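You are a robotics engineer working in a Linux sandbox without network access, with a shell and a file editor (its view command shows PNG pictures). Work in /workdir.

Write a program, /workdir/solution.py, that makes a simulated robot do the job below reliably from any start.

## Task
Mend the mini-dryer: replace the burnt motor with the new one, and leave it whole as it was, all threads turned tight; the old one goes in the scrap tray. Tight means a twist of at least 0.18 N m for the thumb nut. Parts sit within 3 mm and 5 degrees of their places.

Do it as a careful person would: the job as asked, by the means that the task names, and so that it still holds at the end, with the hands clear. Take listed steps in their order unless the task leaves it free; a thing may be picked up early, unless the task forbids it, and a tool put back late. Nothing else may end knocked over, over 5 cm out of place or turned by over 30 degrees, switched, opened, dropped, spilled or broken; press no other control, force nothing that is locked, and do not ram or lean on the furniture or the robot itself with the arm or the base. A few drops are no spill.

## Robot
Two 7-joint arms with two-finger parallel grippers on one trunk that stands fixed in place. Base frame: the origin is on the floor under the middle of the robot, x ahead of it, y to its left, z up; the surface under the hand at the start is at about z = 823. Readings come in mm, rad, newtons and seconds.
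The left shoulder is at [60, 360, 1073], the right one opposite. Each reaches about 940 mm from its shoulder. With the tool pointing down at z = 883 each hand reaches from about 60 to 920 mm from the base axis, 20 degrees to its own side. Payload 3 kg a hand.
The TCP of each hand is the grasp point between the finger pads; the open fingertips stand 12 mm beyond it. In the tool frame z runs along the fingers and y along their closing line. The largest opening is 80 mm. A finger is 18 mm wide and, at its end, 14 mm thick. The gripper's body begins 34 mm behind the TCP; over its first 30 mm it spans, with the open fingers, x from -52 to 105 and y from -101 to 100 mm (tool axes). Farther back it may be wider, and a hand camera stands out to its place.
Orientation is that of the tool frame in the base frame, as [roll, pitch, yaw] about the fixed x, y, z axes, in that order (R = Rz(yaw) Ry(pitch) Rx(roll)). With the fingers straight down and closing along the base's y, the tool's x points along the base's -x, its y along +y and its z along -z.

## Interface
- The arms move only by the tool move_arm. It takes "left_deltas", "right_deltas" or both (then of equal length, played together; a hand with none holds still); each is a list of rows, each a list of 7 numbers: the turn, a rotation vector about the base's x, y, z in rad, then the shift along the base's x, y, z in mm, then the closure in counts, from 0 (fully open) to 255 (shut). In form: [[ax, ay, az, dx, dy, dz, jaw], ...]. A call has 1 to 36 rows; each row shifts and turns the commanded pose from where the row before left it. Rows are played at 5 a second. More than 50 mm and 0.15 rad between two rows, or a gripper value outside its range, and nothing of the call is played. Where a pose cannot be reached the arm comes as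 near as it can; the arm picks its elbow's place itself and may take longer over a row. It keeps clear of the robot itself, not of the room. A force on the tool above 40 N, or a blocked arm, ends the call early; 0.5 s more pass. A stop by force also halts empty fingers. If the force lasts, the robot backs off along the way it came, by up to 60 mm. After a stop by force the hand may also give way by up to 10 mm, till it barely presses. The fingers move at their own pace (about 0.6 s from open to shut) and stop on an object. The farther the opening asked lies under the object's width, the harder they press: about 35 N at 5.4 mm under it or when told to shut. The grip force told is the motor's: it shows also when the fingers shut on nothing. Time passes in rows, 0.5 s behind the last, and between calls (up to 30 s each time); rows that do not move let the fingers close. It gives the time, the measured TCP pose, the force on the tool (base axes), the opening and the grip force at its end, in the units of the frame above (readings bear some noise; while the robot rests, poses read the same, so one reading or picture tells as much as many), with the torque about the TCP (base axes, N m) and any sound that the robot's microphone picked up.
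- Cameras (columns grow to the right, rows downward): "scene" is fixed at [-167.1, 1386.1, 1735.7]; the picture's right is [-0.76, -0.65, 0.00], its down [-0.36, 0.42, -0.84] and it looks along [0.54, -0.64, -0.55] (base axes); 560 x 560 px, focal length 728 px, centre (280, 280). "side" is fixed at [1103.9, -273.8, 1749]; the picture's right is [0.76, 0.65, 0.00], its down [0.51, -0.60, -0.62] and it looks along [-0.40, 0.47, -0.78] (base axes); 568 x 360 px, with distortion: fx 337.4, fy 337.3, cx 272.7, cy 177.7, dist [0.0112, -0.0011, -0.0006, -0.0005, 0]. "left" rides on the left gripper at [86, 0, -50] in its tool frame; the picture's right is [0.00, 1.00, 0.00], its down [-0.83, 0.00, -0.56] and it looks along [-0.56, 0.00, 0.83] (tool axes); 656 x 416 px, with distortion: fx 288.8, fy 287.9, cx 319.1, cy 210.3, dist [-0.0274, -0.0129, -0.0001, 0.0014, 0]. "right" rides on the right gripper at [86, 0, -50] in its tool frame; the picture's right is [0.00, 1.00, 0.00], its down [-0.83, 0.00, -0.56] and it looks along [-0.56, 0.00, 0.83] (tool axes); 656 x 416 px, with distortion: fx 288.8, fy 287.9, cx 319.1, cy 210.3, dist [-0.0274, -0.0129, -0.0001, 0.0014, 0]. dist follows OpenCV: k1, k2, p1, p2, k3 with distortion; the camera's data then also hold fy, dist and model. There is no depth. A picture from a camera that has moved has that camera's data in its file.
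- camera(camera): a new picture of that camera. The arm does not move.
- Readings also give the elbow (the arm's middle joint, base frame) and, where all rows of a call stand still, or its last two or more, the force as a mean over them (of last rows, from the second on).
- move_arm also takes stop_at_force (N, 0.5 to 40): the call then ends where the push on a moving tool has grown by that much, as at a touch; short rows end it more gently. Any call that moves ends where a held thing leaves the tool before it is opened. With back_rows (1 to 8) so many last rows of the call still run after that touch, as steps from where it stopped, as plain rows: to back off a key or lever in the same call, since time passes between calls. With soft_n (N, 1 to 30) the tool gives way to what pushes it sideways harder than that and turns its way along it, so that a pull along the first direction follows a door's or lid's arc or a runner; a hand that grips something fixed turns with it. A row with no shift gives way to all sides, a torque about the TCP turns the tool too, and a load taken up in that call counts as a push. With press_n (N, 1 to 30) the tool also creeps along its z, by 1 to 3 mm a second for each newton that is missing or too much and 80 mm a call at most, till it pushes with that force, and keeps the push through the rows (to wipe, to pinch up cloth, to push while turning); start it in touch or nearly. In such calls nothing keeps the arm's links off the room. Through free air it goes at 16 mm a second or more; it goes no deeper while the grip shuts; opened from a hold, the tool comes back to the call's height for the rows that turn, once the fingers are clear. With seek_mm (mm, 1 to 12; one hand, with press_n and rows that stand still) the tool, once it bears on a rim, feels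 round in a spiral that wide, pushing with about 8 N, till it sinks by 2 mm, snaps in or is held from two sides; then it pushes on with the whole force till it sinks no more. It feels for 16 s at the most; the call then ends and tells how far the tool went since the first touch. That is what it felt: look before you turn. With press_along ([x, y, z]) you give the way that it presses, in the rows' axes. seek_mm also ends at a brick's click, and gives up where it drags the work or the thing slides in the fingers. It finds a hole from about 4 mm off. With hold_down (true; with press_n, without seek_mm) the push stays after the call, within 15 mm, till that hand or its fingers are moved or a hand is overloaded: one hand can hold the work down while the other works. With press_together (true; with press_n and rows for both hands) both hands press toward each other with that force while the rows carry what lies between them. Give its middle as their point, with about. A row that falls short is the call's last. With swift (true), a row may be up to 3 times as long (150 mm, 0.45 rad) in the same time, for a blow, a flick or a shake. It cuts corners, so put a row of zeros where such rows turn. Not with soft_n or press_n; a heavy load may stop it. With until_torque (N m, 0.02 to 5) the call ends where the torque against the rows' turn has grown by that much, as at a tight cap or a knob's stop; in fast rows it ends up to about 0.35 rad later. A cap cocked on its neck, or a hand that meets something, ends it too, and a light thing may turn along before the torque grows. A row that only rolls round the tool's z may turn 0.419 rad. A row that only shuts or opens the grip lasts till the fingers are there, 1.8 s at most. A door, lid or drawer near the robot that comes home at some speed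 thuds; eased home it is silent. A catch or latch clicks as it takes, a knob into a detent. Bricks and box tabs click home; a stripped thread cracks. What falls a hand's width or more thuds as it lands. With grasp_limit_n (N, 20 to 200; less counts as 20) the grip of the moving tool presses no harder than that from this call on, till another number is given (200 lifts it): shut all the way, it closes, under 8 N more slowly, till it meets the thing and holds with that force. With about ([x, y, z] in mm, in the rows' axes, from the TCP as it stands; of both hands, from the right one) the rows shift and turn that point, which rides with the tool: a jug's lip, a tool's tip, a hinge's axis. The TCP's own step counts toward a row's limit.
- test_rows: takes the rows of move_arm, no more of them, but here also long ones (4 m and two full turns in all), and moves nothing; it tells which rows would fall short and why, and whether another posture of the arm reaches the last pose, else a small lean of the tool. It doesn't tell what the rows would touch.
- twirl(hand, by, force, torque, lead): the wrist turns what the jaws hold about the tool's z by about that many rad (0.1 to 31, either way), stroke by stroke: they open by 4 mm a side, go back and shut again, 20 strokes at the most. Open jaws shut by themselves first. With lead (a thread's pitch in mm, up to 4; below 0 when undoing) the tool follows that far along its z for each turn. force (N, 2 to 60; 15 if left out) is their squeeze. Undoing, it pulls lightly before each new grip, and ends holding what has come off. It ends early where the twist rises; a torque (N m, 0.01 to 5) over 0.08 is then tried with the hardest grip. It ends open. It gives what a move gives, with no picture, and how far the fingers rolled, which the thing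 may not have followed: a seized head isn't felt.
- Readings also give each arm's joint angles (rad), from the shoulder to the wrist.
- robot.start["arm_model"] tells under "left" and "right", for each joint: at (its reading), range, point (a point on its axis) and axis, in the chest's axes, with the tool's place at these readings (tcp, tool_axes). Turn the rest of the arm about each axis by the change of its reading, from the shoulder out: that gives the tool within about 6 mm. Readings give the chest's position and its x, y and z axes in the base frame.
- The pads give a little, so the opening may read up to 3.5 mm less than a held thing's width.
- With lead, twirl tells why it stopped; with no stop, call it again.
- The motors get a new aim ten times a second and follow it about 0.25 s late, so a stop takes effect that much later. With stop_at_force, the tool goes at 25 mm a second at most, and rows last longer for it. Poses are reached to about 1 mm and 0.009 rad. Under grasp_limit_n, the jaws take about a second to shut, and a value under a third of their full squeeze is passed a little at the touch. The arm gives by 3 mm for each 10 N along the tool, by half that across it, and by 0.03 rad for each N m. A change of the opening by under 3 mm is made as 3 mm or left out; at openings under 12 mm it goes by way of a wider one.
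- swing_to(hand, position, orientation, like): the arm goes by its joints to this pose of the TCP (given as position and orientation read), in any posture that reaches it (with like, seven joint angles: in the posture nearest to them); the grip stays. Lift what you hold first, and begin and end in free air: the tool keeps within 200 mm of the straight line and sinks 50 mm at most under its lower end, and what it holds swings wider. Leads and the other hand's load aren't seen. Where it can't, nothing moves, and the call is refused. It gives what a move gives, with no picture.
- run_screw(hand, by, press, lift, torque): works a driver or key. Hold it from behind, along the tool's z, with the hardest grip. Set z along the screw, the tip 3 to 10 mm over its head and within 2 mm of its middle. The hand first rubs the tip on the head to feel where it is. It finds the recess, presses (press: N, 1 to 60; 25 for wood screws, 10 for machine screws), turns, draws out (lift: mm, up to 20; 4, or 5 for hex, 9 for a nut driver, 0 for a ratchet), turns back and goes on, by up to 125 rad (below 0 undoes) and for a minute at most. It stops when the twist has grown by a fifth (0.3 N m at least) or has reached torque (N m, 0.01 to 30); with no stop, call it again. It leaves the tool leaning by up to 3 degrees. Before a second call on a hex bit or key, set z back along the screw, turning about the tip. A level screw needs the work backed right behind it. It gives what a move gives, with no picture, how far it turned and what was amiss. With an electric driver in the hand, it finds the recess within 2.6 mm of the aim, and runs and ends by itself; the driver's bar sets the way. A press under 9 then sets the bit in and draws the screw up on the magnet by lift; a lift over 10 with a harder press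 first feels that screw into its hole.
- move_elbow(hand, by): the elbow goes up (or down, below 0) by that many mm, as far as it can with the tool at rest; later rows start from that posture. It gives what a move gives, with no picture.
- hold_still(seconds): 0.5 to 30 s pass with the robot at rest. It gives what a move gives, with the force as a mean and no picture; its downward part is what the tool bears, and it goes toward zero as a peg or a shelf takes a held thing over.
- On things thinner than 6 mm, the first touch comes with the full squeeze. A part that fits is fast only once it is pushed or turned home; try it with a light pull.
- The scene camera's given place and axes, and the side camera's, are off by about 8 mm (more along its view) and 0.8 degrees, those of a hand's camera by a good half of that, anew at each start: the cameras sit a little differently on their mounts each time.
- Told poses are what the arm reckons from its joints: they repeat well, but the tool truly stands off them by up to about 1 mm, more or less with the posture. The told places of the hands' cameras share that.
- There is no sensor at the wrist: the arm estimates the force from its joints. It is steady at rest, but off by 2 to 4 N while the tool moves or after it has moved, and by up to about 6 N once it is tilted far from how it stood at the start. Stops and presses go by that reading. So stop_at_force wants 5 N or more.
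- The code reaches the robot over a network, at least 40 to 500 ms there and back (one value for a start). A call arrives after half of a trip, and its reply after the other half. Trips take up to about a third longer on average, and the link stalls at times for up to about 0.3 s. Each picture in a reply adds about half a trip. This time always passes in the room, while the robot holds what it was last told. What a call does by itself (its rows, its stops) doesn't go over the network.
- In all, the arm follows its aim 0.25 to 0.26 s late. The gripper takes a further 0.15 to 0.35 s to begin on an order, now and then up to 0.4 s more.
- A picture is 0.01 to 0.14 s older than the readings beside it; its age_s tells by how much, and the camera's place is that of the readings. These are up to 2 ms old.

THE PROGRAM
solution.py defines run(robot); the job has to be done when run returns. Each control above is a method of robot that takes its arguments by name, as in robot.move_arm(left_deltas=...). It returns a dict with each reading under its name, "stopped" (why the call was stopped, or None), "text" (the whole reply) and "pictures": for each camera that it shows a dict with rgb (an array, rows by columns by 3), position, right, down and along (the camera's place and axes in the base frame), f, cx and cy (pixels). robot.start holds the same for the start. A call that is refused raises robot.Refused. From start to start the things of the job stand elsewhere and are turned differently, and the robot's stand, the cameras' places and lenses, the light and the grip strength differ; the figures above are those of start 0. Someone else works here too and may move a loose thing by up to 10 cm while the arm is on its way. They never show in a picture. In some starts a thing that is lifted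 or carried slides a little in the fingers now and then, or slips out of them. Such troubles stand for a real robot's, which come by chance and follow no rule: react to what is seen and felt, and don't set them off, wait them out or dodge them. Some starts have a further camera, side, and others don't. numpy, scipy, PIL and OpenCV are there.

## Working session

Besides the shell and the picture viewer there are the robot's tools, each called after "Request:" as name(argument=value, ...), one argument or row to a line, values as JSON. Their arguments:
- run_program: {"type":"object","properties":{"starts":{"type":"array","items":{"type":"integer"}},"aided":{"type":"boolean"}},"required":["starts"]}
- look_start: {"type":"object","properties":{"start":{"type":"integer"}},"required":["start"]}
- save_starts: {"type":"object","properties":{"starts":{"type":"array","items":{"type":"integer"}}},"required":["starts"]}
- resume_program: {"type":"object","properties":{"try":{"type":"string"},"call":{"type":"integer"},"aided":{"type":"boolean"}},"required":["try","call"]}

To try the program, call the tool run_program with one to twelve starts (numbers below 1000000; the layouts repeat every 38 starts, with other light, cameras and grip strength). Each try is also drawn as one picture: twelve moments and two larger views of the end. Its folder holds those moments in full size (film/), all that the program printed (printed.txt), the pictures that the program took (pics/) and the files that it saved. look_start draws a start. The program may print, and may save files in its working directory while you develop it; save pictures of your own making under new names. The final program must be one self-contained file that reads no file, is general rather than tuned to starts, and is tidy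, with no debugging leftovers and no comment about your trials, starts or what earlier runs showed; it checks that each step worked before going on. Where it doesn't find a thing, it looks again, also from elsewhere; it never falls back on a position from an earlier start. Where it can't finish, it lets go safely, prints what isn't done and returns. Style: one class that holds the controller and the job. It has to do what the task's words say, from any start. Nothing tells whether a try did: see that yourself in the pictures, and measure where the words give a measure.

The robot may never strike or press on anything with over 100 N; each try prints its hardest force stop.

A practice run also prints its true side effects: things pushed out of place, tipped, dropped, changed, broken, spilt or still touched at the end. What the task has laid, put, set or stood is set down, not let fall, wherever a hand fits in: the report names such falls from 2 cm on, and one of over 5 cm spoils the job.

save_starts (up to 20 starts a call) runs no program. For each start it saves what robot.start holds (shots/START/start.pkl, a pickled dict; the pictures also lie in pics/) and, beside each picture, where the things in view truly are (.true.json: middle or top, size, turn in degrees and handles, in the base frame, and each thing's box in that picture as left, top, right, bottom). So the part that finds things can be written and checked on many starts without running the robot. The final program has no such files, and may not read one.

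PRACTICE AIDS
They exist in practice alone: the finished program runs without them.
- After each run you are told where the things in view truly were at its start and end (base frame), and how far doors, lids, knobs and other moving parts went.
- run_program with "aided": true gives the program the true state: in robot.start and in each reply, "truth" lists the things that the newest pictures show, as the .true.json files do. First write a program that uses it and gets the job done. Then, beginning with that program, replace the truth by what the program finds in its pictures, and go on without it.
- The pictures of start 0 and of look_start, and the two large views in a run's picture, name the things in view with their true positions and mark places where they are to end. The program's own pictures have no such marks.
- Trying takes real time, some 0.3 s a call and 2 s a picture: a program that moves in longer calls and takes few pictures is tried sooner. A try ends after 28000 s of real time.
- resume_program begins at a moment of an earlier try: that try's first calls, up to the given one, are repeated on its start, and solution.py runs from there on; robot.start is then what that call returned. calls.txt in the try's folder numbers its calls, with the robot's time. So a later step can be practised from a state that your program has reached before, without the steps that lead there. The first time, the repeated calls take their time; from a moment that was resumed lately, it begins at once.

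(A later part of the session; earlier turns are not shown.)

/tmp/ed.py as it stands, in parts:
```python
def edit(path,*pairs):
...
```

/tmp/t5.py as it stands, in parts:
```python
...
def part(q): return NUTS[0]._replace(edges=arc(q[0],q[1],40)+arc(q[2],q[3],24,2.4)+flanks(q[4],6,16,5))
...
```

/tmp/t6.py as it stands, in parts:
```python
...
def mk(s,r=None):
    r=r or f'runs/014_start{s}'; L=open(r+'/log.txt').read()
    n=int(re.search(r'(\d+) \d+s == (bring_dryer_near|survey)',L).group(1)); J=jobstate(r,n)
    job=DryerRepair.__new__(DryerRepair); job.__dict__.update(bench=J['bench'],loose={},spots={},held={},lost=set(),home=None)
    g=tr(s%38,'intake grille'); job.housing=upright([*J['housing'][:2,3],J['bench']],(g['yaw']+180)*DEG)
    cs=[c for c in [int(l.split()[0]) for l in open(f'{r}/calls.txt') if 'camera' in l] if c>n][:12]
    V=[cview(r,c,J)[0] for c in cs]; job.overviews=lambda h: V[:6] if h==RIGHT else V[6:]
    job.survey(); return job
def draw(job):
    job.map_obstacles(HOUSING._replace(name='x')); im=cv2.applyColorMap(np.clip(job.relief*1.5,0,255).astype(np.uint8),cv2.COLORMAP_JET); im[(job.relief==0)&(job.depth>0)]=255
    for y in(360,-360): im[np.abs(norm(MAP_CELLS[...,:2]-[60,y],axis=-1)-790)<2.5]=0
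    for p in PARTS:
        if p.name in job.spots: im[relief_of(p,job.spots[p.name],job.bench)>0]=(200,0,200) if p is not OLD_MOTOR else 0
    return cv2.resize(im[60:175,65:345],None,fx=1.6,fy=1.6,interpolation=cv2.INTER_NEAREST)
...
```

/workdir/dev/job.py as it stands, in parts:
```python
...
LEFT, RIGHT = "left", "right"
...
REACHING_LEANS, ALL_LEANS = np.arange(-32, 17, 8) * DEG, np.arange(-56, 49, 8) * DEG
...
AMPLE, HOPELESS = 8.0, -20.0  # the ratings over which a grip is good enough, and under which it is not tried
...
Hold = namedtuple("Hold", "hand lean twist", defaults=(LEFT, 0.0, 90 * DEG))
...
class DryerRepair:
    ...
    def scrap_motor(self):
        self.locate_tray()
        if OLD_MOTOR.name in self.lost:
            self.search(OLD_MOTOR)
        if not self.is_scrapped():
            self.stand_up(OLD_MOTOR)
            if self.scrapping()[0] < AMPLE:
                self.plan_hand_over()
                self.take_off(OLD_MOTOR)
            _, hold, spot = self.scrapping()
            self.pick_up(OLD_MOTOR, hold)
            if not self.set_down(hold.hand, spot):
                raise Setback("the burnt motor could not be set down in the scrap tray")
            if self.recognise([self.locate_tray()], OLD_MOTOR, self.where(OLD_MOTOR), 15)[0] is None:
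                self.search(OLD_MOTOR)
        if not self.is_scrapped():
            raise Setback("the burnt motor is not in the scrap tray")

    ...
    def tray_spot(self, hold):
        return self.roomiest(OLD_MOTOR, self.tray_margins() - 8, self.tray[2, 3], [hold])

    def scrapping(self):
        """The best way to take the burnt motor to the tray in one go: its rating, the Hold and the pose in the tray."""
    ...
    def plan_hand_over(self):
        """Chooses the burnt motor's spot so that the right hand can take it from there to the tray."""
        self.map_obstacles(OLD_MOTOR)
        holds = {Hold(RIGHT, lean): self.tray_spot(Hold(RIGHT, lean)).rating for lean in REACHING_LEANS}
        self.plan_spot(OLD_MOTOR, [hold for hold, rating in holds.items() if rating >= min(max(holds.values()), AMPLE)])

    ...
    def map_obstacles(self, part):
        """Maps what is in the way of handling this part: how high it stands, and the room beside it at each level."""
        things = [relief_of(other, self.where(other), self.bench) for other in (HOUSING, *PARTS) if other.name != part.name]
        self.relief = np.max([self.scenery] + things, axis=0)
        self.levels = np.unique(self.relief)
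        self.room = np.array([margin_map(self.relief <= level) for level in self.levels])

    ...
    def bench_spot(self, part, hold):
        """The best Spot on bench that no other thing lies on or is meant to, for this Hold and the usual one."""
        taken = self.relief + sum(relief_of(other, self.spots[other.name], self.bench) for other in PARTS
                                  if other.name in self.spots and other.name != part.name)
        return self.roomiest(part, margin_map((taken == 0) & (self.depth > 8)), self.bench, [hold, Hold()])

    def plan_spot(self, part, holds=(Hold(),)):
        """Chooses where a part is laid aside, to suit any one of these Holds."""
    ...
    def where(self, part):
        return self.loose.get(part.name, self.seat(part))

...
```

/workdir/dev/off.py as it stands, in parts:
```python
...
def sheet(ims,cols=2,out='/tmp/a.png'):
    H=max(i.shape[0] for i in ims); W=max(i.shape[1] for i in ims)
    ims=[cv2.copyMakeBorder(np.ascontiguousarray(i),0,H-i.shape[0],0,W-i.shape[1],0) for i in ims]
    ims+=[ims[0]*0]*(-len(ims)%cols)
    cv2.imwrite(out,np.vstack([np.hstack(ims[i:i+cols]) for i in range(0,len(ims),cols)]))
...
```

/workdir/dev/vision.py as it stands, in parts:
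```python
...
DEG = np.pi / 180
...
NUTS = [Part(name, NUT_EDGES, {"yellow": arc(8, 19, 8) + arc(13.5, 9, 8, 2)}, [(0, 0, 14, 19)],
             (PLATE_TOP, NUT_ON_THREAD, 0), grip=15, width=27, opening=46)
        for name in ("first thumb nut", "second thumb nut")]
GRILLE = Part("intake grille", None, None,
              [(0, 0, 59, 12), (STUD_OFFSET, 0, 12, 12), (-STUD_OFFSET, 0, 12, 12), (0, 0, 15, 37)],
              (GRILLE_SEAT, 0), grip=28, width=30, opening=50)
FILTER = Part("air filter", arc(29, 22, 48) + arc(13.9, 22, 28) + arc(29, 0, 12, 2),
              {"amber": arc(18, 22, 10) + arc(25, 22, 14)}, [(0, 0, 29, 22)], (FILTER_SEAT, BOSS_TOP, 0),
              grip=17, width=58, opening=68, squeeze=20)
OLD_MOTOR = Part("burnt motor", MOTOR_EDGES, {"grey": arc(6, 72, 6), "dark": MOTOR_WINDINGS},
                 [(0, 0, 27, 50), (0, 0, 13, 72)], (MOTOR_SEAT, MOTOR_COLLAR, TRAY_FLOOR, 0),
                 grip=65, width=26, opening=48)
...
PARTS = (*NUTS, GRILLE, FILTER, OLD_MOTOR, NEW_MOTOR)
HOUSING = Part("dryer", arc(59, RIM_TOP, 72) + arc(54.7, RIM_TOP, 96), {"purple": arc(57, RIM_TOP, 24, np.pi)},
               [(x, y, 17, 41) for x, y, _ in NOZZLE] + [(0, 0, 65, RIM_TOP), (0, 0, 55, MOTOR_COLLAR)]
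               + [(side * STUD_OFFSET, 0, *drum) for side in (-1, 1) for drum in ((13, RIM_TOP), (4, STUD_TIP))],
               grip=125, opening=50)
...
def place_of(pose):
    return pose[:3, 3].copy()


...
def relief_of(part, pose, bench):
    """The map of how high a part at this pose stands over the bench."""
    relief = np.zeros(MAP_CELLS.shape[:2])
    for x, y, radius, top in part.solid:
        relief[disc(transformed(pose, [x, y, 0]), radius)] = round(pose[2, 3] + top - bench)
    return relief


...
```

```bash
cd /workdir && cat dev/hook.py dev/ed.py dev/off.py dev/t6.py build.sh; ls runs
```

```text
# ---- dev hook
import time as _time, traceback as _tb, pickle as _pk
def _f(v):
    if isinstance(v,Part): return v.name
    if isinstance(v,View): return 'v'
    if isinstance(v,Grip): return f"Grip({v.rating:.0f},{v.hand},{v.yaw/DEG:.0f},{v.lean/DEG:.0f})"
    if isinstance(v,np.ndarray):
        if v.shape==(4,4): return f"<{v[0,3]:.1f} {v[1,3]:.1f} {v[2,3]:.1f} y{yaw_of(v)/DEG:.1f} t{min(tilt_of(v),np.pi-tilt_of(v))/DEG:.1f}>"
        return str(np.round(v,2).tolist()) if v.size<7 else '..'
    if isinstance(v,(list,tuple)): return '('+','.join(_f(x) for x in v)+')' if len(v)<5 else f'[{len(v)}]'
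    if isinstance(v,(float,np.floating)): return f'{v:.2f}'
    return str(v)
class _Rec:
    def __init__(s,r): s.r=r; s.n=0; s.start=r.start; s.Refused=r.Refused; s.truth=r.start.get('truth'); s.t=0; s.log=open('log.txt','w'); s.seen={}
    def w(s,m): s.log.write(f'{s.n} {s.t:.0f}s {m}\n'); s.log.flush()
    def __getattr__(s,k):
        def f(**a):
            r=getattr(s.r,k)(**a); s.n+=1; s.t=r.get('clock',s.t)
            if k=='twirl' and 'tw' not in s.seen: s.seen['tw']=1; s.w(str([x for x in r if not x.startswith(('left_','right_'))]))
            if k!='camera':
                h=a.get('hand') or ('right' if 'right_deltas' in a else 'left')
                ex=' | '.join(l for l in r['text'].split('\n') if not l.startswith(('left_','right_','clock','chest')) and 'joints allow' not in l and 'swung' not in l and 'mean' not in l)
                ex=ex.replace("the force on the tool changed by as much as was asked; the commanded pose now lies on the row's line, as far along as the tool got",'F')
                if k!='hold_still' and (ex or (len(a)>1 and k!='swing_to')): s.w(f"  . {k} {h[0]} p{r[h+'_position']} F{r[h+'_wrist_force']} M{r[h+'_moment']} gap {r[h+'_finger_gap']} {r[h+'_finger_force']} q{[round(q,1) for q in r[h+'_joint angles']]} {ex[:260]}")
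            elif r.get('truth'):
                o=[]
                for t in r['truth']:
                    if 'centre' in t and any(k in t['name'] for k in('nut','housing','grille','motor','filter','tray')):
                        e=(t['name'][-6:],[int(v) for v in t['centre']],int(t['yaw']),t.get('tilt'))
                        if str(e) not in s.seen: s.seen[str(e)]=1; o.append(e)
                if o: s.w(f'  T {o}')
            return r
        return f
def run(robot):
    rec=_Rec(robot); t0=_time.time()
    def wrap(name,fn,skip,pre=False):
        def g(*a,**k):
            if pre:
                rec.w(f"== {name}({','.join(_f(x) for x in a[skip:])}) real {_time.time()-t0:.0f}")
                _pk.dump({k:v for k,v in job.__dict__.items() if k not in('robot','state','room','relief')},open(f'job{rec.n}.pkl','wb'))
            try: r=fn(*a,**k)
            except Setback as e:
                if not getattr(e,'told',0): e.told=1; rec.w(f'!! {name}: {e}')
                raise
            if not pre and not(name=='find_tray' and r is None): rec.w(f"{name}({','.join(_f(x) for x in a[skip:])}) -> {_f(r)}")
            return r
        return g
    for n in 'find_dryer survey lay_out take_off fetch search scrap_motor put_on put_dryer_back check_dryer move_dryer'.split(): setattr(DryerRepair,n,wrap(n,getattr(DryerRepair,n),1,True))
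    for n in 'calibrate find note scrapping setting_grip find_seat set_down twirl held_pose'.split(): setattr(DryerRepair,n,wrap(n,getattr(DryerRepair,n),1))
    for n in 'find_round find_tumbled find_grille find_studs find_held find_tray'.split(): globals()[n]=wrap(n,globals()[n],1)
    job=DryerRepair(rec)
    try: job.run()
    except Exception: print(_tb.format_exc()[-900:])
    print(f'calls {rec.n} robot {rec.t:.0f}s real {_time.time()-t0:.0f}s')
def edit(path,*pairs):
    s=open(path).read()
    for p in pairs:
        if len(p)==2:
            assert s.count(p[0])==1,(s.count(p[0]),p[0]); s=s.replace(*p)
        else:
            a=s.index(p[0]); b=s.index(p[1],a+1); s=s[:a]+p[2]+s[b:]
    open(path,'w').write(s)
import sys,glob,json,time,pickle; sys.path[:0]=['/workdir/dev','/workdir']
from vision import *
from vw import load
from dump import truth
from mont import mont
np.set_printoptions(precision=2,suppress=True,linewidth=200)
def tr(s,n): return [t for t in truth(s) if t['name']==n][0]
def wd(s,h='left'): return wood_tone(load(f'shots/{s}/pics/000_{h}.png')['rgb'])
CAM=np.eye(4); CAM[:3,:3]=np.array([[0,1,0],[-.8268,0,-.5625],[-.5625,0,.8268]]).T; CAM[:3,3]=[86.4,0,-50.5]
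def jobstate(run,n=None):
    fs=sorted(glob.glob(f'{run}/job*.pkl'),key=lambda f:int(f.split('job')[-1][:-4]))
    if n is not None: fs=[f for f in fs if int(f.split('job')[-1][:-4])<=n]
    return pickle.load(open(fs[-1],'rb'))
def rview(run,n,J=None):
    J=J or jobstate(run); p=glob.glob(f'{run}/pics/{n:03d}_*.png')[0]; h='left' if 'left' in p else 'right'
    pic=load(p); v=make_view(pic,J['mount'][h],J['wood'][h]); raw=make_view(pic,np.zeros(6),J['wood'][h]).pose
    return v,pic['rgb'],raw@inv(CAM)
def overlay(rgb,px,k=4,pad=25,box=None):
    im=cv2.resize(rgb[:,:,::-1],None,fx=k,fy=k,interpolation=cv2.INTER_CUBIC)
    for u,w in px: cv2.circle(im,(int((u+.5)*k),int((w+.5)*k)),2,(0,0,255),-1)
    q=px[(px>0).all(1)]
    a,b=(np.maximum(q.min(0)-pad,0),q.max(0)+pad) if box is None else np.array(box)
    return im[int(a[1]*k):int(b[1]*k),int(a[0]*k):int(b[0]*k)]
def model_px(v,part,pose): return project(v,outline(v,part.edges,place_of(pose)[None],pose[:3,2])[0][0])
def mapim(J):
    F=J['free']; H=(~F[1:]).sum(0)
    im=cv2.applyColorMap((H*42).astype(np.uint8),cv2.COLORMAP_JET); im[F[0]]=255
    for y in(360,-360): im[np.abs(norm(MAP_CELLS[...,:2]-[60,y],axis=-1)-790)<2.5]=0
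    for k,s in J['spots'].items():
        im[disc(place_of(s),{'i':30,'a':20,'b':16}.get(k[0],8))]=(200,0,200)
    return im[50:185,50:350]
def picpath(run,call):
    cs=[int(l.split()[0]) for l in open(f'{run}/calls.txt') if 'camera' in l]
    ps=sorted((p for p in glob.glob(f'{run}/pics/*.png') if '/000_' not in p),key=lambda p:int(p.split('/')[-1].split('_')[0]))
    return ps[cs.index(call)]
def cview(run,call,J=None):
    J=J or jobstate(run); p=picpath(run,call); h='left' if 'left' in p else 'right'
    pic=load(p); v=make_view(pic,J['mount'][h],J['wood'][h]); raw=make_view(pic,np.zeros(6),J['wood'][h]).pose
    return v,pic['rgb'],raw@inv(CAM)
def sheet(ims,cols=2,out='/tmp/a.png'):
    H=max(i.shape[0] for i in ims); W=max(i.shape[1] for i in ims)
    ims=[cv2.copyMakeBorder(np.ascontiguousarray(i),0,H-i.shape[0],0,W-i.shape[1],0) for i in ims]
    ims+=[ims[0]*0]*(-len(ims)%cols)
    cv2.imwrite(out,np.vstack([np.hstack(ims[i:i+cols]) for i in range(0,len(ims),cols)]))
def cim(run,call): return cv2.imread(picpath(run,call))
exec(open('/workdir/dev/off.py').read())
exec(open('/workdir/dev/job.py').read())
import re
def mk(s,r=None):
    r=r or f'runs/014_start{s}'; L=open(r+'/log.txt').read()
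    n=int(re.search(r'(\d+) \d+s == (bring_dryer_near|survey)',L).group(1)); J=jobstate(r,n)
    job=DryerRepair.__new__(DryerRepair); job.__dict__.update(bench=J['bench'],loose={},spots={},held={},lost=set(),home=None)
    g=tr(s%38,'intake grille'); job.housing=upright([*J['housing'][:2,3],J['bench']],(g['yaw']+180)*DEG)
    cs=[c for c in [int(l.split()[0]) for l in open(f'{r}/calls.txt') if 'camera' in l] if c>n][:12]
    V=[cview(r,c,J)[0] for c in cs]; job.overviews=lambda h: V[:6] if h==RIGHT else V[6:]
    job.survey(); return job
def draw(job):
    job.map_obstacles(HOUSING._replace(name='x')); im=cv2.applyColorMap(np.clip(job.relief*1.5,0,255).astype(np.uint8),cv2.COLORMAP_JET); im[(job.relief==0)&(job.depth>0)]=255
    for y in(360,-360): im[np.abs(norm(MAP_CELLS[...,:2]-[60,y],axis=-1)-790)<2.5]=0
    for p in PARTS:
        if p.name in job.spots: im[relief_of(p,job.spots[p.name],job.bench)>0]=(200,0,200) if p is not OLD_MOTOR else 0
    return cv2.resize(im[60:175,65:345],None,fx=1.6,fy=1.6,interpolation=cv2.INTER_NEAREST)
if __name__=='__main__':
  ims=[]
  for s in(2,8,10,12,13,15,22,23,30,31,35,0):
    job=mk(s); t=time.time()
    def mv(p): job.housing=upright(p,yaw_of(job.housing))
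    job.move_dryer=mv; job.survey=lambda:None; job.bring_dryer_near(); sc=job.scrapping(); job.lay_out()
    o=[]
    for p in PARTS:
        job.map_obstacles(p); o.append(f"{job.best_grip(LEFT,p,job.where(p),[0.]).rating:.0f}/"+(f"{job.best_grip(LEFT,p,job.spots[p.name],[0.]).rating:.0f}" if p.name in job.spots else '-'))
    print(s,None if job.home is None else place_of(job.housing)-job.home,round(sc[0]),sc[1].hand,o,round(time.time()-t)); ims.append(draw(job))
  sheet(ims,3)
#!/bin/bash
# ./build.sh -> final ; ./build.sh dev -> with logging hook
cd /workdir; cat dev/vision.py dev/job.py > solution.py
[ "$1" = dev ] && cat dev/hook.py >> solution.py
python3 -c "import solution" && wc -l solution.py
003_start0
004_start0
005_start0
006_start0
007_start0
008_start0
009_start0
009_start10
009_start12
009_start13
009_start15
009_start2
009_start4
009_start8
010_start0
011_start4
012_start0
013_start10
013_start15
013_start4
014_start0
014_start10
014_start12
014_start13
014_start15
014_start2
014_start22
014_start23
014_start30
014_start31
014_start35
014_start8
015_start15
015_start31
```

```bash
cd /workdir && cat > /tmp/e.py <<'E'
exec(open('/workdir/dev/ed.py').read())
edit('dev/job.py',
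('''        things = [relief_of(other, self.where(other), self.bench) for other in (HOUSING, *PARTS) if other.name != part.name]
        self.relief = np.max([self.scenery] + things, axis=0)
''','''        is_open = part in (FILTER, OLD_MOTOR)
        things = [HOUSING] + [other for other in PARTS if other.name in self.loose or not is_open]
        self.relief = np.max([self.scenery] + [relief_of(thing, self.where(thing), self.bench)
                                               for thing in things if thing.name != part.name], axis=0)
'''))
E
python3 /tmp/e.py && python3 dev/t6.py
```

```text
2 None 26 right ['26/26', '26/26', '24/26', '26/26', '26/-', '25/-'] 2
8 [ 0. 24.  0.] -228 right ['26/26', '26/25', '26/26', '26/8', '26/16', '26/-'] 3
10 [-64.  88.   0.] 26 right ['26/26', '26/26', '25/26', '26/25', '26/-', '26/-'] 2
12 [-48.  80.   0.] -249 left ['26/26', '26/25', '26/24', '26/11', '26/26', '26/-'] 4
13 None 26 left ['26/26', '26/26', '26/26', '26/25', '26/-', '25/-'] 2
15 None -9 left ['26/26', '26/26', '26/16', '26/25', '26/26', '25/-'] 4
22 [-40.  16.   0.] -2 right ['26/26', '26/26', '25/22', '26/26', '26/26', '26/-'] 4
23 [-40.  36.   0.] -36 left ['26/26', '26/26', '26/26', '26/22', '26/25', '26/-'] 4
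30 None -461 left ['26/25', '26/26', '26/25', '26/16', '26/-', '26/-'] 4
31 [-44.  36.   0.] -307 right ['26/25', '26/25', '26/16', '25/11', '25/25', '26/-'] 4
35 None -3 left ['26/26', '26/25', '26/25', '26/26', '26/25', '25/-'] 4
0 None 13 left ['26/26', '26/25', '25/26', '26/25', '26/-', '26/-'] 2
```

View /tmp/a.png

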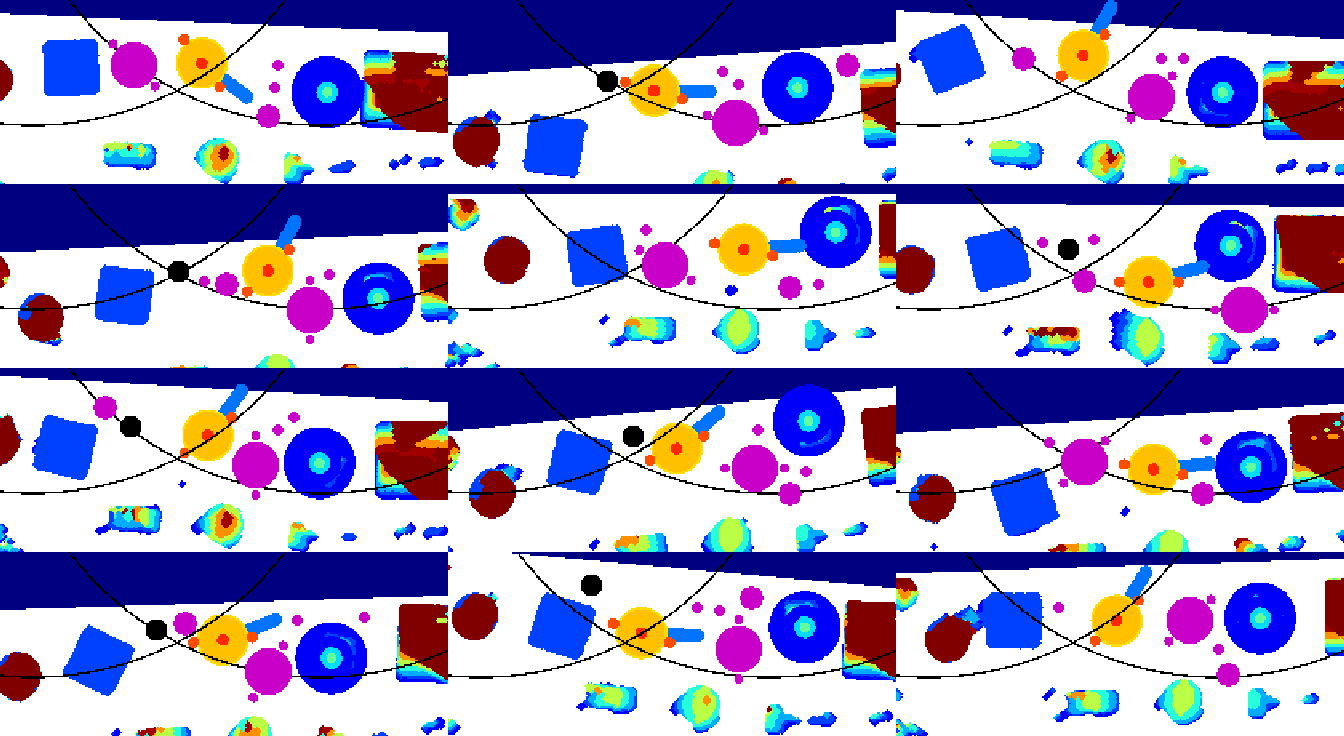

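```bash
cd /workdir && cat > /tmp/t9.py <<'E'
__name__='x'
exec(open('/workdir/dev/t6.py').read())
job=mk(30)
job.plan_hand_over(); print(place_of(job.spots[OLD_MOTOR.name]))
ims=[draw(job)]
job.map_obstacles(GRILLE); s=job.bench_spot(GRILLE,Hold()); print(s.rating,place_of(s.pose)); job.spots[GRILLE.name]=s.pose; ims.append(draw(job))
job.spots={}; job.plan_spot(GRILLE); print(job.bench_spot(GRILLE,Hold()).rating)
job.map_obstacles(OLD_MOTOR)
for lean in REACHING_LEANS:
    s=job.bench_spot(OLD_MOTOR,Hold(RIGHT,lean)); print(round(lean/DEG),job.tray_spot(Hold(RIGHT,lean)).rating,s.rating,place_of(s.pose))
job.plan_hand_over(); ims.append(draw(job))
sheet([cv2.resize(i,None,fx=2,fy=2,interpolation=0) for i in ims],1)
E
python3 /tmp/t9.py
```

```text
[772.    20.   830.28]
-6.4466108155203745 [740.   -60.   830.28]
25.342032125165865
-32 19.297249236409645 14.761226035642203 [724.   -60.   830.28]
-24 20.972865683428832 14.761226035642203 [724.   -60.   830.28]
-16 22.648381765343387 14.761226035642203 [724.   -60.   830.28]
-8 12.231504643643575 14.761226035642203 [724.   -60.   830.28]
0 -24.3441609786394 14.761226035642203 [724.   -60.   830.28]
8 12.231504643643575 14.761226035642203 [724.   -60.   830.28]
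16 20.80056575348103 14.761226035642203 [724.   -60.   830.28]
```

View /tmp/a.png

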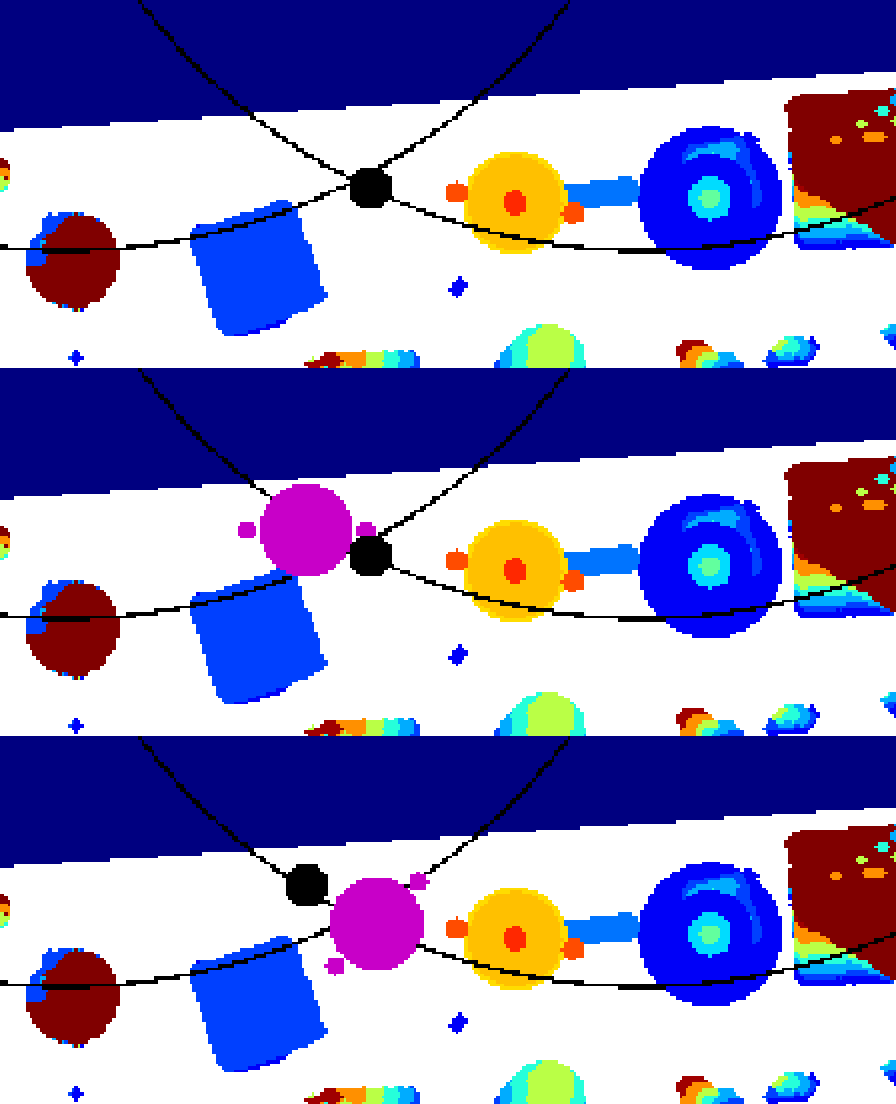

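```bash
cd /workdir && cat > /tmp/e.py <<'E'
exec(open('/workdir/dev/ed.py').read())
edit('dev/job.py',
('''        if self.scrapping()[0] < AMPLE:
            self.plan_hand_over()
        for part in (GRILLE, *NUTS, FILTER):
            self.plan_spot(part)
''','''        hands_over = self.scrapping()[0] < AMPLE
        for part in (GRILLE, *NUTS, FILTER):
            if hands_over and OLD_MOTOR.name not in self.spots:
                self.plan_hand_over()
            self.plan_spot(part)
'''))
E
python3 /tmp/e.py && ./build.sh dev
```

```text
1452 solution.py
```

Request:
run_program(
  starts=[40,46,69,68],
  aided=true,
)

```text
start 40: the program ran to its end; ended at 1451 s after 380 calls; force stops 0; side effects: none; picture: runs/016_start40/film.png
truly, at the start (base frame, mm): dryer housing middle [720.0, 83.0, 887.0], turned -143.0 degrees; new motor middle [768.0, 374.0, 866.0], turned -94.0 degrees; intake grille middle [695.0, 61.0, 945.0], turned -143.0 degrees; thumb nut middle [754.0, 106.0, 948.0], turned -143.0 degrees; thumb nut middle [636.0, 17.0, 948.0], turned -143.0 degrees; scrap tray top [707.0, -265.0, 826.0], turned -88.0 degrees; scrap tray middle [707.0, -265.0, 837.0], turned -88.0 degrees; spare part board middle [768.0, 374.0, 828.0], turned -94.0 degrees; magenta tub middle [738.0, -469.0, 899.0], turned -92.0 degrees; dog toothbrush middle [608.0, -570.0, 904.0], turned -106.0 degrees
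truly, at the end (base frame, mm): dryer housing middle [719.0, 82.0, 887.0], turned -144.0 degrees; new motor middle [694.0, 62.0, 893.0], turned 167.0 degrees; intake grille middle [694.0, 61.0, 945.0], turned -144.0 degrees; thumb nut middle [753.0, 105.0, 948.0], turned -101.0 degrees; thumb nut middle [634.0, 18.0, 948.0], turned -98.0 degrees; burnt motor middle [700.0, -260.0, 862.0], turned -165.0 degrees; scrap tray top [707.0, -265.0, 826.0], turned -88.0 degrees; dog toothbrush middle [608.0, -570.0, 904.0], turned -106.0 degrees; clear jar middle [617.0, -575.0, 908.0], turned -102.0 degrees; magenta tub middle [738.0, -469.0, 899.0], turned -92.0 degrees; dryer leaflet middle [771.0, 673.0, 954.0], turned -94.0 degrees; red spatula middle [619.0, -683.0, 875.0], turned -102.0 degrees; pink tub middle [617.0, -682.0, 874.0], turned -102.0 degrees; spare part board middle [768.0, 374.0, 828.0], turned -94.0 degrees; spare lead plug middle [870.0, -613.0, 834.0], turned -32.0 degrees; scrap tray middle [707.0, -265.0, 837.0], turned -88.0 degrees
truly, parts that move: chip reader button slides from 0 (shut) to 4 (open) mm: -0 at the start, -0 to -0 on the way, -0 at the end; slicker release button slides from 0 (shut) to 4 (open) mm: -0 at the start, -0 to -0 on the way, -0 at the end; ribbon drawer slides from 0 (shut) to 328 (open) mm: 0 at the start, 0 to 0 on the way, 0 at the end; comb drawer slides from 0 (shut) to 328 (open) mm: 0 at the start, 0 to 0 on the way, 0 at the end; nail grinder switch turns from 0 (shut) to 50 (open) degrees: -0 at the start, -0 to -0 on the way, -0 at the end
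The dryer is mended and the burnt motor is in the scrap tray.
calls 380 robot 1451s real 1361s

start 46: the program ran to its end; ended at 1805 s after 475 calls; force stops 0; side effects: none; picture: runs/016_start46/film.png
truly, at the start (base frame, mm): dryer housing middle [772.0, 80.0, 882.0], turned -107.0 degrees; new motor middle [758.0, 432.0, 861.0], turned -75.0 degrees; intake grille middle [764.0, 48.0, 940.0], turned -107.0 degrees; thumb nut middle [785.0, 119.0, 943.0], turned -107.0 degrees; thumb nut middle [743.0, -23.0, 943.0], turned -107.0 degrees; scrap tray top [898.0, -176.0, 821.0], turned -97.0 degrees; spare part board middle [758.0, 432.0, 823.0], turned -75.0 degrees; dog toothbrush middle [772.0, -487.0, 899.0], turned -99.0 degrees
truly, at the end (base frame, mm): dryer housing middle [772.0, 79.0, 882.0], turned -110.0 degrees; new motor middle [763.0, 47.0, 888.0], turned -49.0 degrees; intake grille middle [764.0, 47.0, 940.0], turned -110.0 degrees; thumb nut middle [788.0, 118.0, 943.0], turned -69.0 degrees; thumb nut middle [738.0, -22.0, 943.0], turned -35.0 degrees; burnt motor middle [892.0, -164.0, 857.0], turned 153.0 degrees; scrap tray top [898.0, -176.0, 821.0], turned -97.0 degrees; dog toothbrush middle [772.0, -487.0, 899.0], turned -99.0 degrees; clear jar middle [782.0, -491.0, 903.0], turned -96.0 degrees; red spatula middle [797.0, -598.0, 871.0], turned -95.0 degrees; pink tub middle [794.0, -598.0, 869.0], turned -96.0 degrees; spare part board middle [758.0, 432.0, 823.0], turned -75.0 degrees; magenta tub middle [889.0, -371.0, 895.0], turned -86.0 degrees; dryer leaflet middle [795.0, 804.0, 950.0], turned -86.0 degrees
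truly, parts that move: chip reader button slides from 0 (shut) to 4 (open) mm: -0 at the start, -0 to -0 on the way, -0 at the end; slicker release button slides from 0 (shut) to 4 (open) mm: -0 at the start, -0 to -0 on the way, -0 at the end; ribbon drawer slides from 0 (shut) to 328 (open) mm: 0 at the start, 0 to 0 on the way, 0 at the end; nail grinder switch turns from 0 (shut) to 50 (open) degrees: -0 at the start, -0 to -0 on the way, -0 at the end; comb drawer slides from 0 (shut) to 328 (open) mm: 0 at the start, 0 to 0 on the way, 0 at the end; bow drawer slides from 0 (shut) to 328 (open) mm: 0 at the start, 0 to 0 on the way, 0 at the end
Setback: the intake grille slipped out of the fingers.
The dryer is mended and the burnt motor is in the scrap tray.
calls 475 robot 1805s real 1729s

start 69: the program ran to its end; ended at 1777 s after 506 calls; force stops 0; side effects: none; picture: runs/016_start69/film.png
truly, at the start (base frame, mm): dryer housing middle [796.0, 111.0, 891.0], turned -85.0 degrees; new motor middle [803.0, 386.0, 870.0], turned -4.0 degrees; intake grille middle [801.0, 78.0, 949.0], turned -85.0 degrees; thumb nut middle [794.0, 152.0, 952.0], turned -85.0 degrees; thumb nut middle [808.0, 5.0, 952.0], turned -85.0 degrees; scrap tray top [808.0, -195.0, 830.0], turned -116.0 degrees; scrap tray middle [808.0, -195.0, 841.0], turned -116.0 degrees; spare part board middle [791.0, 403.0, 832.0], turned -100.0 degrees
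truly, at the end (base frame, mm): dryer housing middle [799.0, 109.0, 891.0], turned -87.0 degrees; new motor middle [803.0, 76.0, 897.0], turned 43.0 degrees; intake grille middle [803.0, 76.0, 949.0], turned -87.0 degrees; thumb nut middle [799.0, 151.0, 952.0], turned -31.0 degrees; thumb nut middle [807.0, 3.0, 952.0], turned -22.0 degrees; burnt motor middle [805.0, -196.0, 866.0], turned -123.0 degrees; scrap tray top [809.0, -195.0, 830.0], turned -116.0 degrees; dog toothbrush middle [725.0, -509.0, 908.0], turned -101.0 degrees; clear jar middle [735.0, -513.0, 912.0], turned -98.0 degrees; red spatula middle [745.0, -621.0, 879.0], turned -98.0 degrees; pink tub middle [743.0, -620.0, 878.0], turned -98.0 degrees; magenta tub middle [847.0, -398.0, 903.0], turned -88.0 degrees; dryer leaflet middle [774.0, 761.0, 958.0], turned -92.0 degrees; spare part board middle [791.0, 403.0, 832.0], turned -100.0 degrees
truly, parts that move: chip reader button slides from 0 (shut) to 4 (open) mm: -0 at the start, -0 to -0 on the way, -0 at the end; slicker release button slides from 0 (shut) to 4 (open) mm: -0 at the start, -0 to -0 on the way, -0 at the end; ribbon drawer slides from 0 (shut) to 328 (open) mm: 0 at the start, 0 to 0 on the way, 0 at the end; nail grinder switch turns from 0 (shut) to 50 (open) degrees: -0 at the start, -0 to -0 on the way, -0 at the end
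Setback: the place for the air filter is not free.
Setback: the place for the air filter is not free.
Setback: the place for the air filter is not free.
Setback: the fingers missed the air filter.
The dryer is mended and the burnt motor is in the scrap tray.
calls 506 robot 1777s real 1796s

start 68: the program ran to its end; ended at 1685 s after 458 calls; force stops 0; side effects: none; picture: runs/016_start68/film.png
truly, at the start (base frame, mm): dryer housing middle [794.0, 234.0, 882.0], turned -100.0 degrees; new motor middle [785.0, 446.0, 861.0], turned -15.0 degrees; intake grille middle [790.0, 201.0, 941.0], turned -100.0 degrees; thumb nut middle [803.0, 274.0, 944.0], turned -100.0 degrees; thumb nut middle [777.0, 128.0, 944.0], turned -100.0 degrees; scrap tray top [869.0, -121.0, 821.0], turned -72.0 degrees; scrap tray middle [869.0, -121.0, 832.0], turned -72.0 degrees; magenta tub middle [861.0, -352.0, 895.0], turned -86.0 degrees; spare part board middle [758.0, 463.0, 823.0], turned -79.0 degrees; dog toothbrush middle [743.0, -467.0, 899.0], turned -99.0 degrees
truly, at the end (base frame, mm): dryer housing middle [794.0, 233.0, 882.0], turned -102.0 degrees; new motor middle [790.0, 201.0, 888.0], turned -41.0 degrees; intake grille middle [790.0, 200.0, 941.0], turned 79.0 degrees; thumb nut middle [804.0, 273.0, 944.0], turned 157.0 degrees; thumb nut middle [775.0, 128.0, 944.0], turned 175.0 degrees; burnt motor middle [861.0, -117.0, 858.0], turned -165.0 degrees; scrap tray top [869.0, -121.0, 821.0], turned -72.0 degrees; dog toothbrush middle [743.0, -467.0, 899.0], turned -99.0 degrees; clear jar middle [753.0, -471.0, 903.0], turned -96.0 degrees; red spatula middle [767.0, -578.0, 871.0], turned -96.0 degrees; pink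 tub middle [764.0, -578.0, 870.0], turned -96.0 degrees; dryer leaflet middle [740.0, 757.0, 950.0], turned -86.0 degrees; spare part board middle [758.0, 463.0, 823.0], turned -79.0 degrees; magenta tub middle [861.0, -352.0, 895.0], turned -86.0 degrees
truly, parts that move: chip reader button slides from 0 (shut) to 4 (open) mm: -0 at the start, -0 to -0 on the way, -0 at the end; slicker release button slides from 0 (shut) to 4 (open) mm: -0 at the start, -0 to -0 on the way, -0 at the end; comb drawer slides from 0 (shut) to 328 (open) mm: 0 at the start, 0 to 0 on the way, 0 at the end; nail grinder switch turns from 0 (shut) to 50 (open) degrees: -0 at the start, -0 to -0 on the way, -0 at the end; ribbon drawer slides from 0 (shut) to 328 (open) mm: 0 at the start, 0 to 0 on the way, 0 at the end
Setback: the place for the air filter is not free.
Setback: the place for the air filter is not free.
Setback: the place for the air filter is not free.
Setback: the place for the air filter is not free.
The dryer is mended and the burnt motor is in the scrap tray.
calls 458 robot 1685s real 1688s
```

```bash
cd /workdir && awk '/== take_off\(air/,/== scrap/' runs/016_start68/log.txt | cut -c1-230 | head -60
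```

```text
178 677s == take_off(air filter) real 730
183 688s   T [('filter', [789, 201, 913], -100, 0), ('grille', [781, 28, 836], 151, 0), (' motor', [790, 201, 888], -100, 0)]
183 688s find_round(air filter,<790.1 201.2 903.5 y80.3 t0.0>,7,()) -> (<790.2 201.3 903.5 y80.3 t0.0>,0.80)
183 688s note(air filter,<790.2 201.3 903.5 y80.3 t0.0>) -> None
183 688s find(left,air filter,(0.00)) -> (<790.2 201.3 903.5 y80.3 t0.0>,Grip(26,left,215,0))
184 693s   . move_arm l p[789.7, 201.1, 920.0] F[0.9, -1.4, 3.1] M[0.17, 0.08, -0.04] gap 68.0 0.0 q[0.2, 0.8, 0.1, 1.3, -0.1, 1.1, -2.3] 
186 696s   . move_arm l p[789.3, 201.2, 920.1] F[1.0, -1.0, 2.6] M[0.06, 0.07, -0.1] gap 57.5 17.8 q[0.2, 0.8, 0.1, 1.3, -0.1, 1.1, -2.3] 
187 698s   . move_arm l p[789.3, 201.3, 949.7] F[1.3, -1.2, 1.2] M[0.1, 0.16, -0.13] gap 57.5 17.8 q[0.2, 0.8, 0.1, 1.3, -0.1, 1.1, -2.3] 
187 698s setting_grip(left,<724.0 116.0 818.5 y-0.0 t0.0>) -> Grip(8,left,240,-0)
187 698s setting_grip(left,<724.0 116.0 818.5 y-0.0 t0.0>) -> Grip(8,left,240,-0)
188 704s   . move_arm l p[723.2, 115.2, 974.6] F[1.4, -1.0, 1.5] M[0.19, 0.22, -0.01] gap 57.5 17.5 q[0.3, 0.6, 0.0, 1.5, -0.0, 1.1, -1.7] 
189 709s   . move_arm l p[723.9, 115.0, 871.9] F[0.3, -1.0, 0.7] M[0.13, 0.12, -0.09] gap 57.5 18.1 q[0.3, 0.7, 0.0, 1.6, -0.0, 0.9, -1.7] stopped in row 4 (left hand): F
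189 709s held_pose(left) -> <724.5 115.6 855.1 y-119.8 t0.9>
191 710s   T [(' motor', [790, 202, 889], -100, 0)]
191 710s find_held(air filter,<724.3 115.0 872.7 y-119.8 t0.6>,<0.6 0.0 16.8 y0.0 t0.1>) -> (<0.6 0.0 20.3 y0.0 t0.1>,0.02)
191 710s held_pose(left) -> <724.7 115.6 855.9 y-119.8 t0.4>
191 710s set_down(left,<724.0 116.0 818.5 y-0.0 t0.0>) -> False
191 710s !! take_off: the place for the air filter is not free
191 710s setting_grip(left,<708.0 268.0 818.5 y-0.0 t0.0>) -> Grip(7,left,300,-0)
192 722s   . move_arm l p[708.9, 267.9, 961.3] F[0.9, -1.3, 1.0] M[0.08, 0.01, -0.1] gap 57.5 18.2 q[0.3, 0.4, -0.2, 1.8, 0.1, 0.9, -1.0] 
193 726s   . move_arm l p[708.2, 267.3, 884.9] F[-0.9, -1.7, 2.0] M[0.19, -0.13, -0.05] gap 57.5 18.2 q[0.3, 0.6, -0.2, 1.8, 0.1, 0.8, -1.0] stopped in row 4 (left hand): F
193 726s held_pose(left) -> <708.0 267.8 868.1 y-60.3 t0.3>
195 728s   T [('filter', [708, 268, 878], -16, 1)]
195 728s find_held(air filter,<708.3 267.3 884.9 y-60.3 t0.2>,<0.6 0.0 16.8 y0.0 t0.1>) -> (<0.7 0.0 16.5 y-0.0 t0.2>,0.41)
195 728s held_pose(left) -> <708.0 267.9 868.4 y-60.3 t0.1>
195 728s set_down(left,<708.0 268.0 818.5 y-0.0 t0.0>) -> False
195 728s setting_grip(left,<844.0 292.0 818.5 y-0.0 t0.0>) -> Grip(7,left,30,0)
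196 738s   . move_arm l p[843.5, 293.5, 978.3] F[1.4, -1.1, 1.9] M[0.03, 0.1, -0.15] gap 57.5 17.5 q[0.2, 1.0, -0.4, 0.8, 0.3, 1.4, 0.5] 
197 744s   . move_arm l p[844.4, 291.6, 880.7] F[1.2, -1.0, 2.6] M[0.13, 0.24, -0.08] gap 57.5 17.5 q[0.3, 1.1, -0.3, 0.9, 0.3, 1.2, 0.5] stopped in row 5 (left hand): F
197 744s held_pose(left) -> <843.7 291.3 864.2 y30.6 t0.5>
199 745s   T [('filter', [844, 292, 874], 75, 0)]
199 745s find_held(air filter,<844.7 291.7 880.8 y30.5 t0.1>,<0.7 0.0 16.5 y-0.0 t0.2>) -> (<0.7 0.0 16.5 y-0.0 t0.3>,0.22)
199 745s held_pose(left) -> <844.1 291.3 864.3 y30.5 t0.3>
199 745s set_down(left,<844.0 292.0 818.5 y-0.0 t0.0>) -> False
199 745s setting_grip(left,<700.0 156.0 818.5 y-0.0 t0.0>) -> Grip(7,left,0,0)
200 758s   . move_arm l p[700.3, 156.3, 960.5] F[0.0, 0.4, 1.9] M[-0.11, 0.08, -0.06] gap 57.5 18.1 q[0.5, 0.5, -0.2, 1.7, 0.1, 1.0, 0.2] 
201 763s   . move_arm l p[701.6, 155.3, 884.6] F[2.1, -1.6, 3.3] M[0.07, 0.19, -0.07] gap 57.5 18.2 q[0.5, 0.6, -0.2, 1.7, 0.2, 0.8, 0.2] stopped in row 4 (left hand): F
201 763s held_pose(left) -> <701.1 155.4 868.1 y-0.5 t0.3>
203 764s   T [('filter', [701, 156, 878], 44, 1)]
203 764s find_held(air filter,<701.5 155.3 884.6 y-0.5 t0.5>,<0.7 0.0 16.5 y-0.0 t0.2>) -> (<0.7 0.0 16.3 y-0.0 t0.3>,0.42)
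203 764s held_pose(left) -> <700.9 155.4 868.3 y-0.5 t0.2>
203 764s set_down(left,<700.0 156.0 818.5 y-0.0 t0.0>) -> False
203 764s setting_grip(left,<732.0 -60.0 818.5 y-0.0 t0.0>) -> Grip(24,left,15,0)
204 780s   . move_arm l p[731.1, -59.5, 860.6] F[1.3, -1.1, 0.8] M[0.09, 0.11, 0.03] gap 57.5 17.8 q[0.7, 1.1, -0.2, 0.9, 0.2, 1.2, 0.8] 
205 783s   . move_arm l p[733.4, -60.1, 835.0] F[0.3, -0.9, 2.3] M[0.03, 0.03, 0.03] gap 57.5 18.6 q[0.7, 1.2, -0.2, 0.9, 0.2, 1.1, 0.8] stopped in row 2 (left hand): F
205 783s held_pose(left) -> <732.9 -60.2 818.7 y15.1 t0.2>
205 783s held_pose(left) -> <732.9 -60.2 818.7 y15.1 t0.2>
205 783s note(air filter,<732.9 -60.2 818.5 y15.1 t0.0>) -> None
206 784s   . move_arm l p[733.4, -60.1, 835.0] F[0.3, -1.0, 2.3] M[0.05, 0.05, 0.04] gap 67.6 0.1 q[0.7, 1.2, -0.2, 0.9, 0.2, 1.1, 0.8] 
207 785s set_down(left,<732.0 -60.0 818.5 y-0.0 t0.0>) -> True
209 791s == take_off(air filter) real 822
212 800s   . move_arm l p[732.4, -60.4, 920.3] F[0.2, -1.5, 2.8] M[0.21, 0.08, -0.05] gap 67.6 0.0 q[0.5, 1.0, 0.0, 0.8, -0.0, 1.3, -2.3] 
214 801s   T [('filter', [733, -60, 828], 60, 0)]
214 801s find_round(air filter,<732.9 -60.2 818.5 y15.1 t0.0>,7,()) -> (<733.3 -59.9 818.5 y15.1 t0.0>,0.64)
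214 801s note(air filter,<733.3 -59.9 818.5 y15.1 t0.0>) -> None
214 801s find(left,air filter,(0.00)) -> (<733.3 -59.9 818.5 y15.1 t0.0>,Grip(24,left,195,0))
215 805s   . move_arm l p[733.1, -60.0, 835.4] F[0.4, -2.0, 2.3] M[0.23, 0.1, -0.02] gap 67.6 0.2 q[0.5, 1.1, 0.1, 0.9, -0.1, 1.1, -2.3] 
217 809s   . move_arm l p[733.2, -59.9, 835.3] F[0.5, -2.0, 2.2] M[0.21, 0.09, -0.02] gap 57.5 21.3 q[0.5, 1.1, 0.1, 0.9, -0.1, 1.1, -2.3] 
218 810s   . move_arm l p[732.8, -60.0, 849.3] F[-0.3, -2.1, 0.6] M[0.29, -0.08, -0.08] gap 57.5 21.5 q[0.5, 1.1, 0.1, 0.9, -0.1, 1.2, -2.3] 
218 810s setting_grip(left,<732.0 -60.0 818.5 y-0.0 t0.0>) -> Grip(26,left,195,-0)
```

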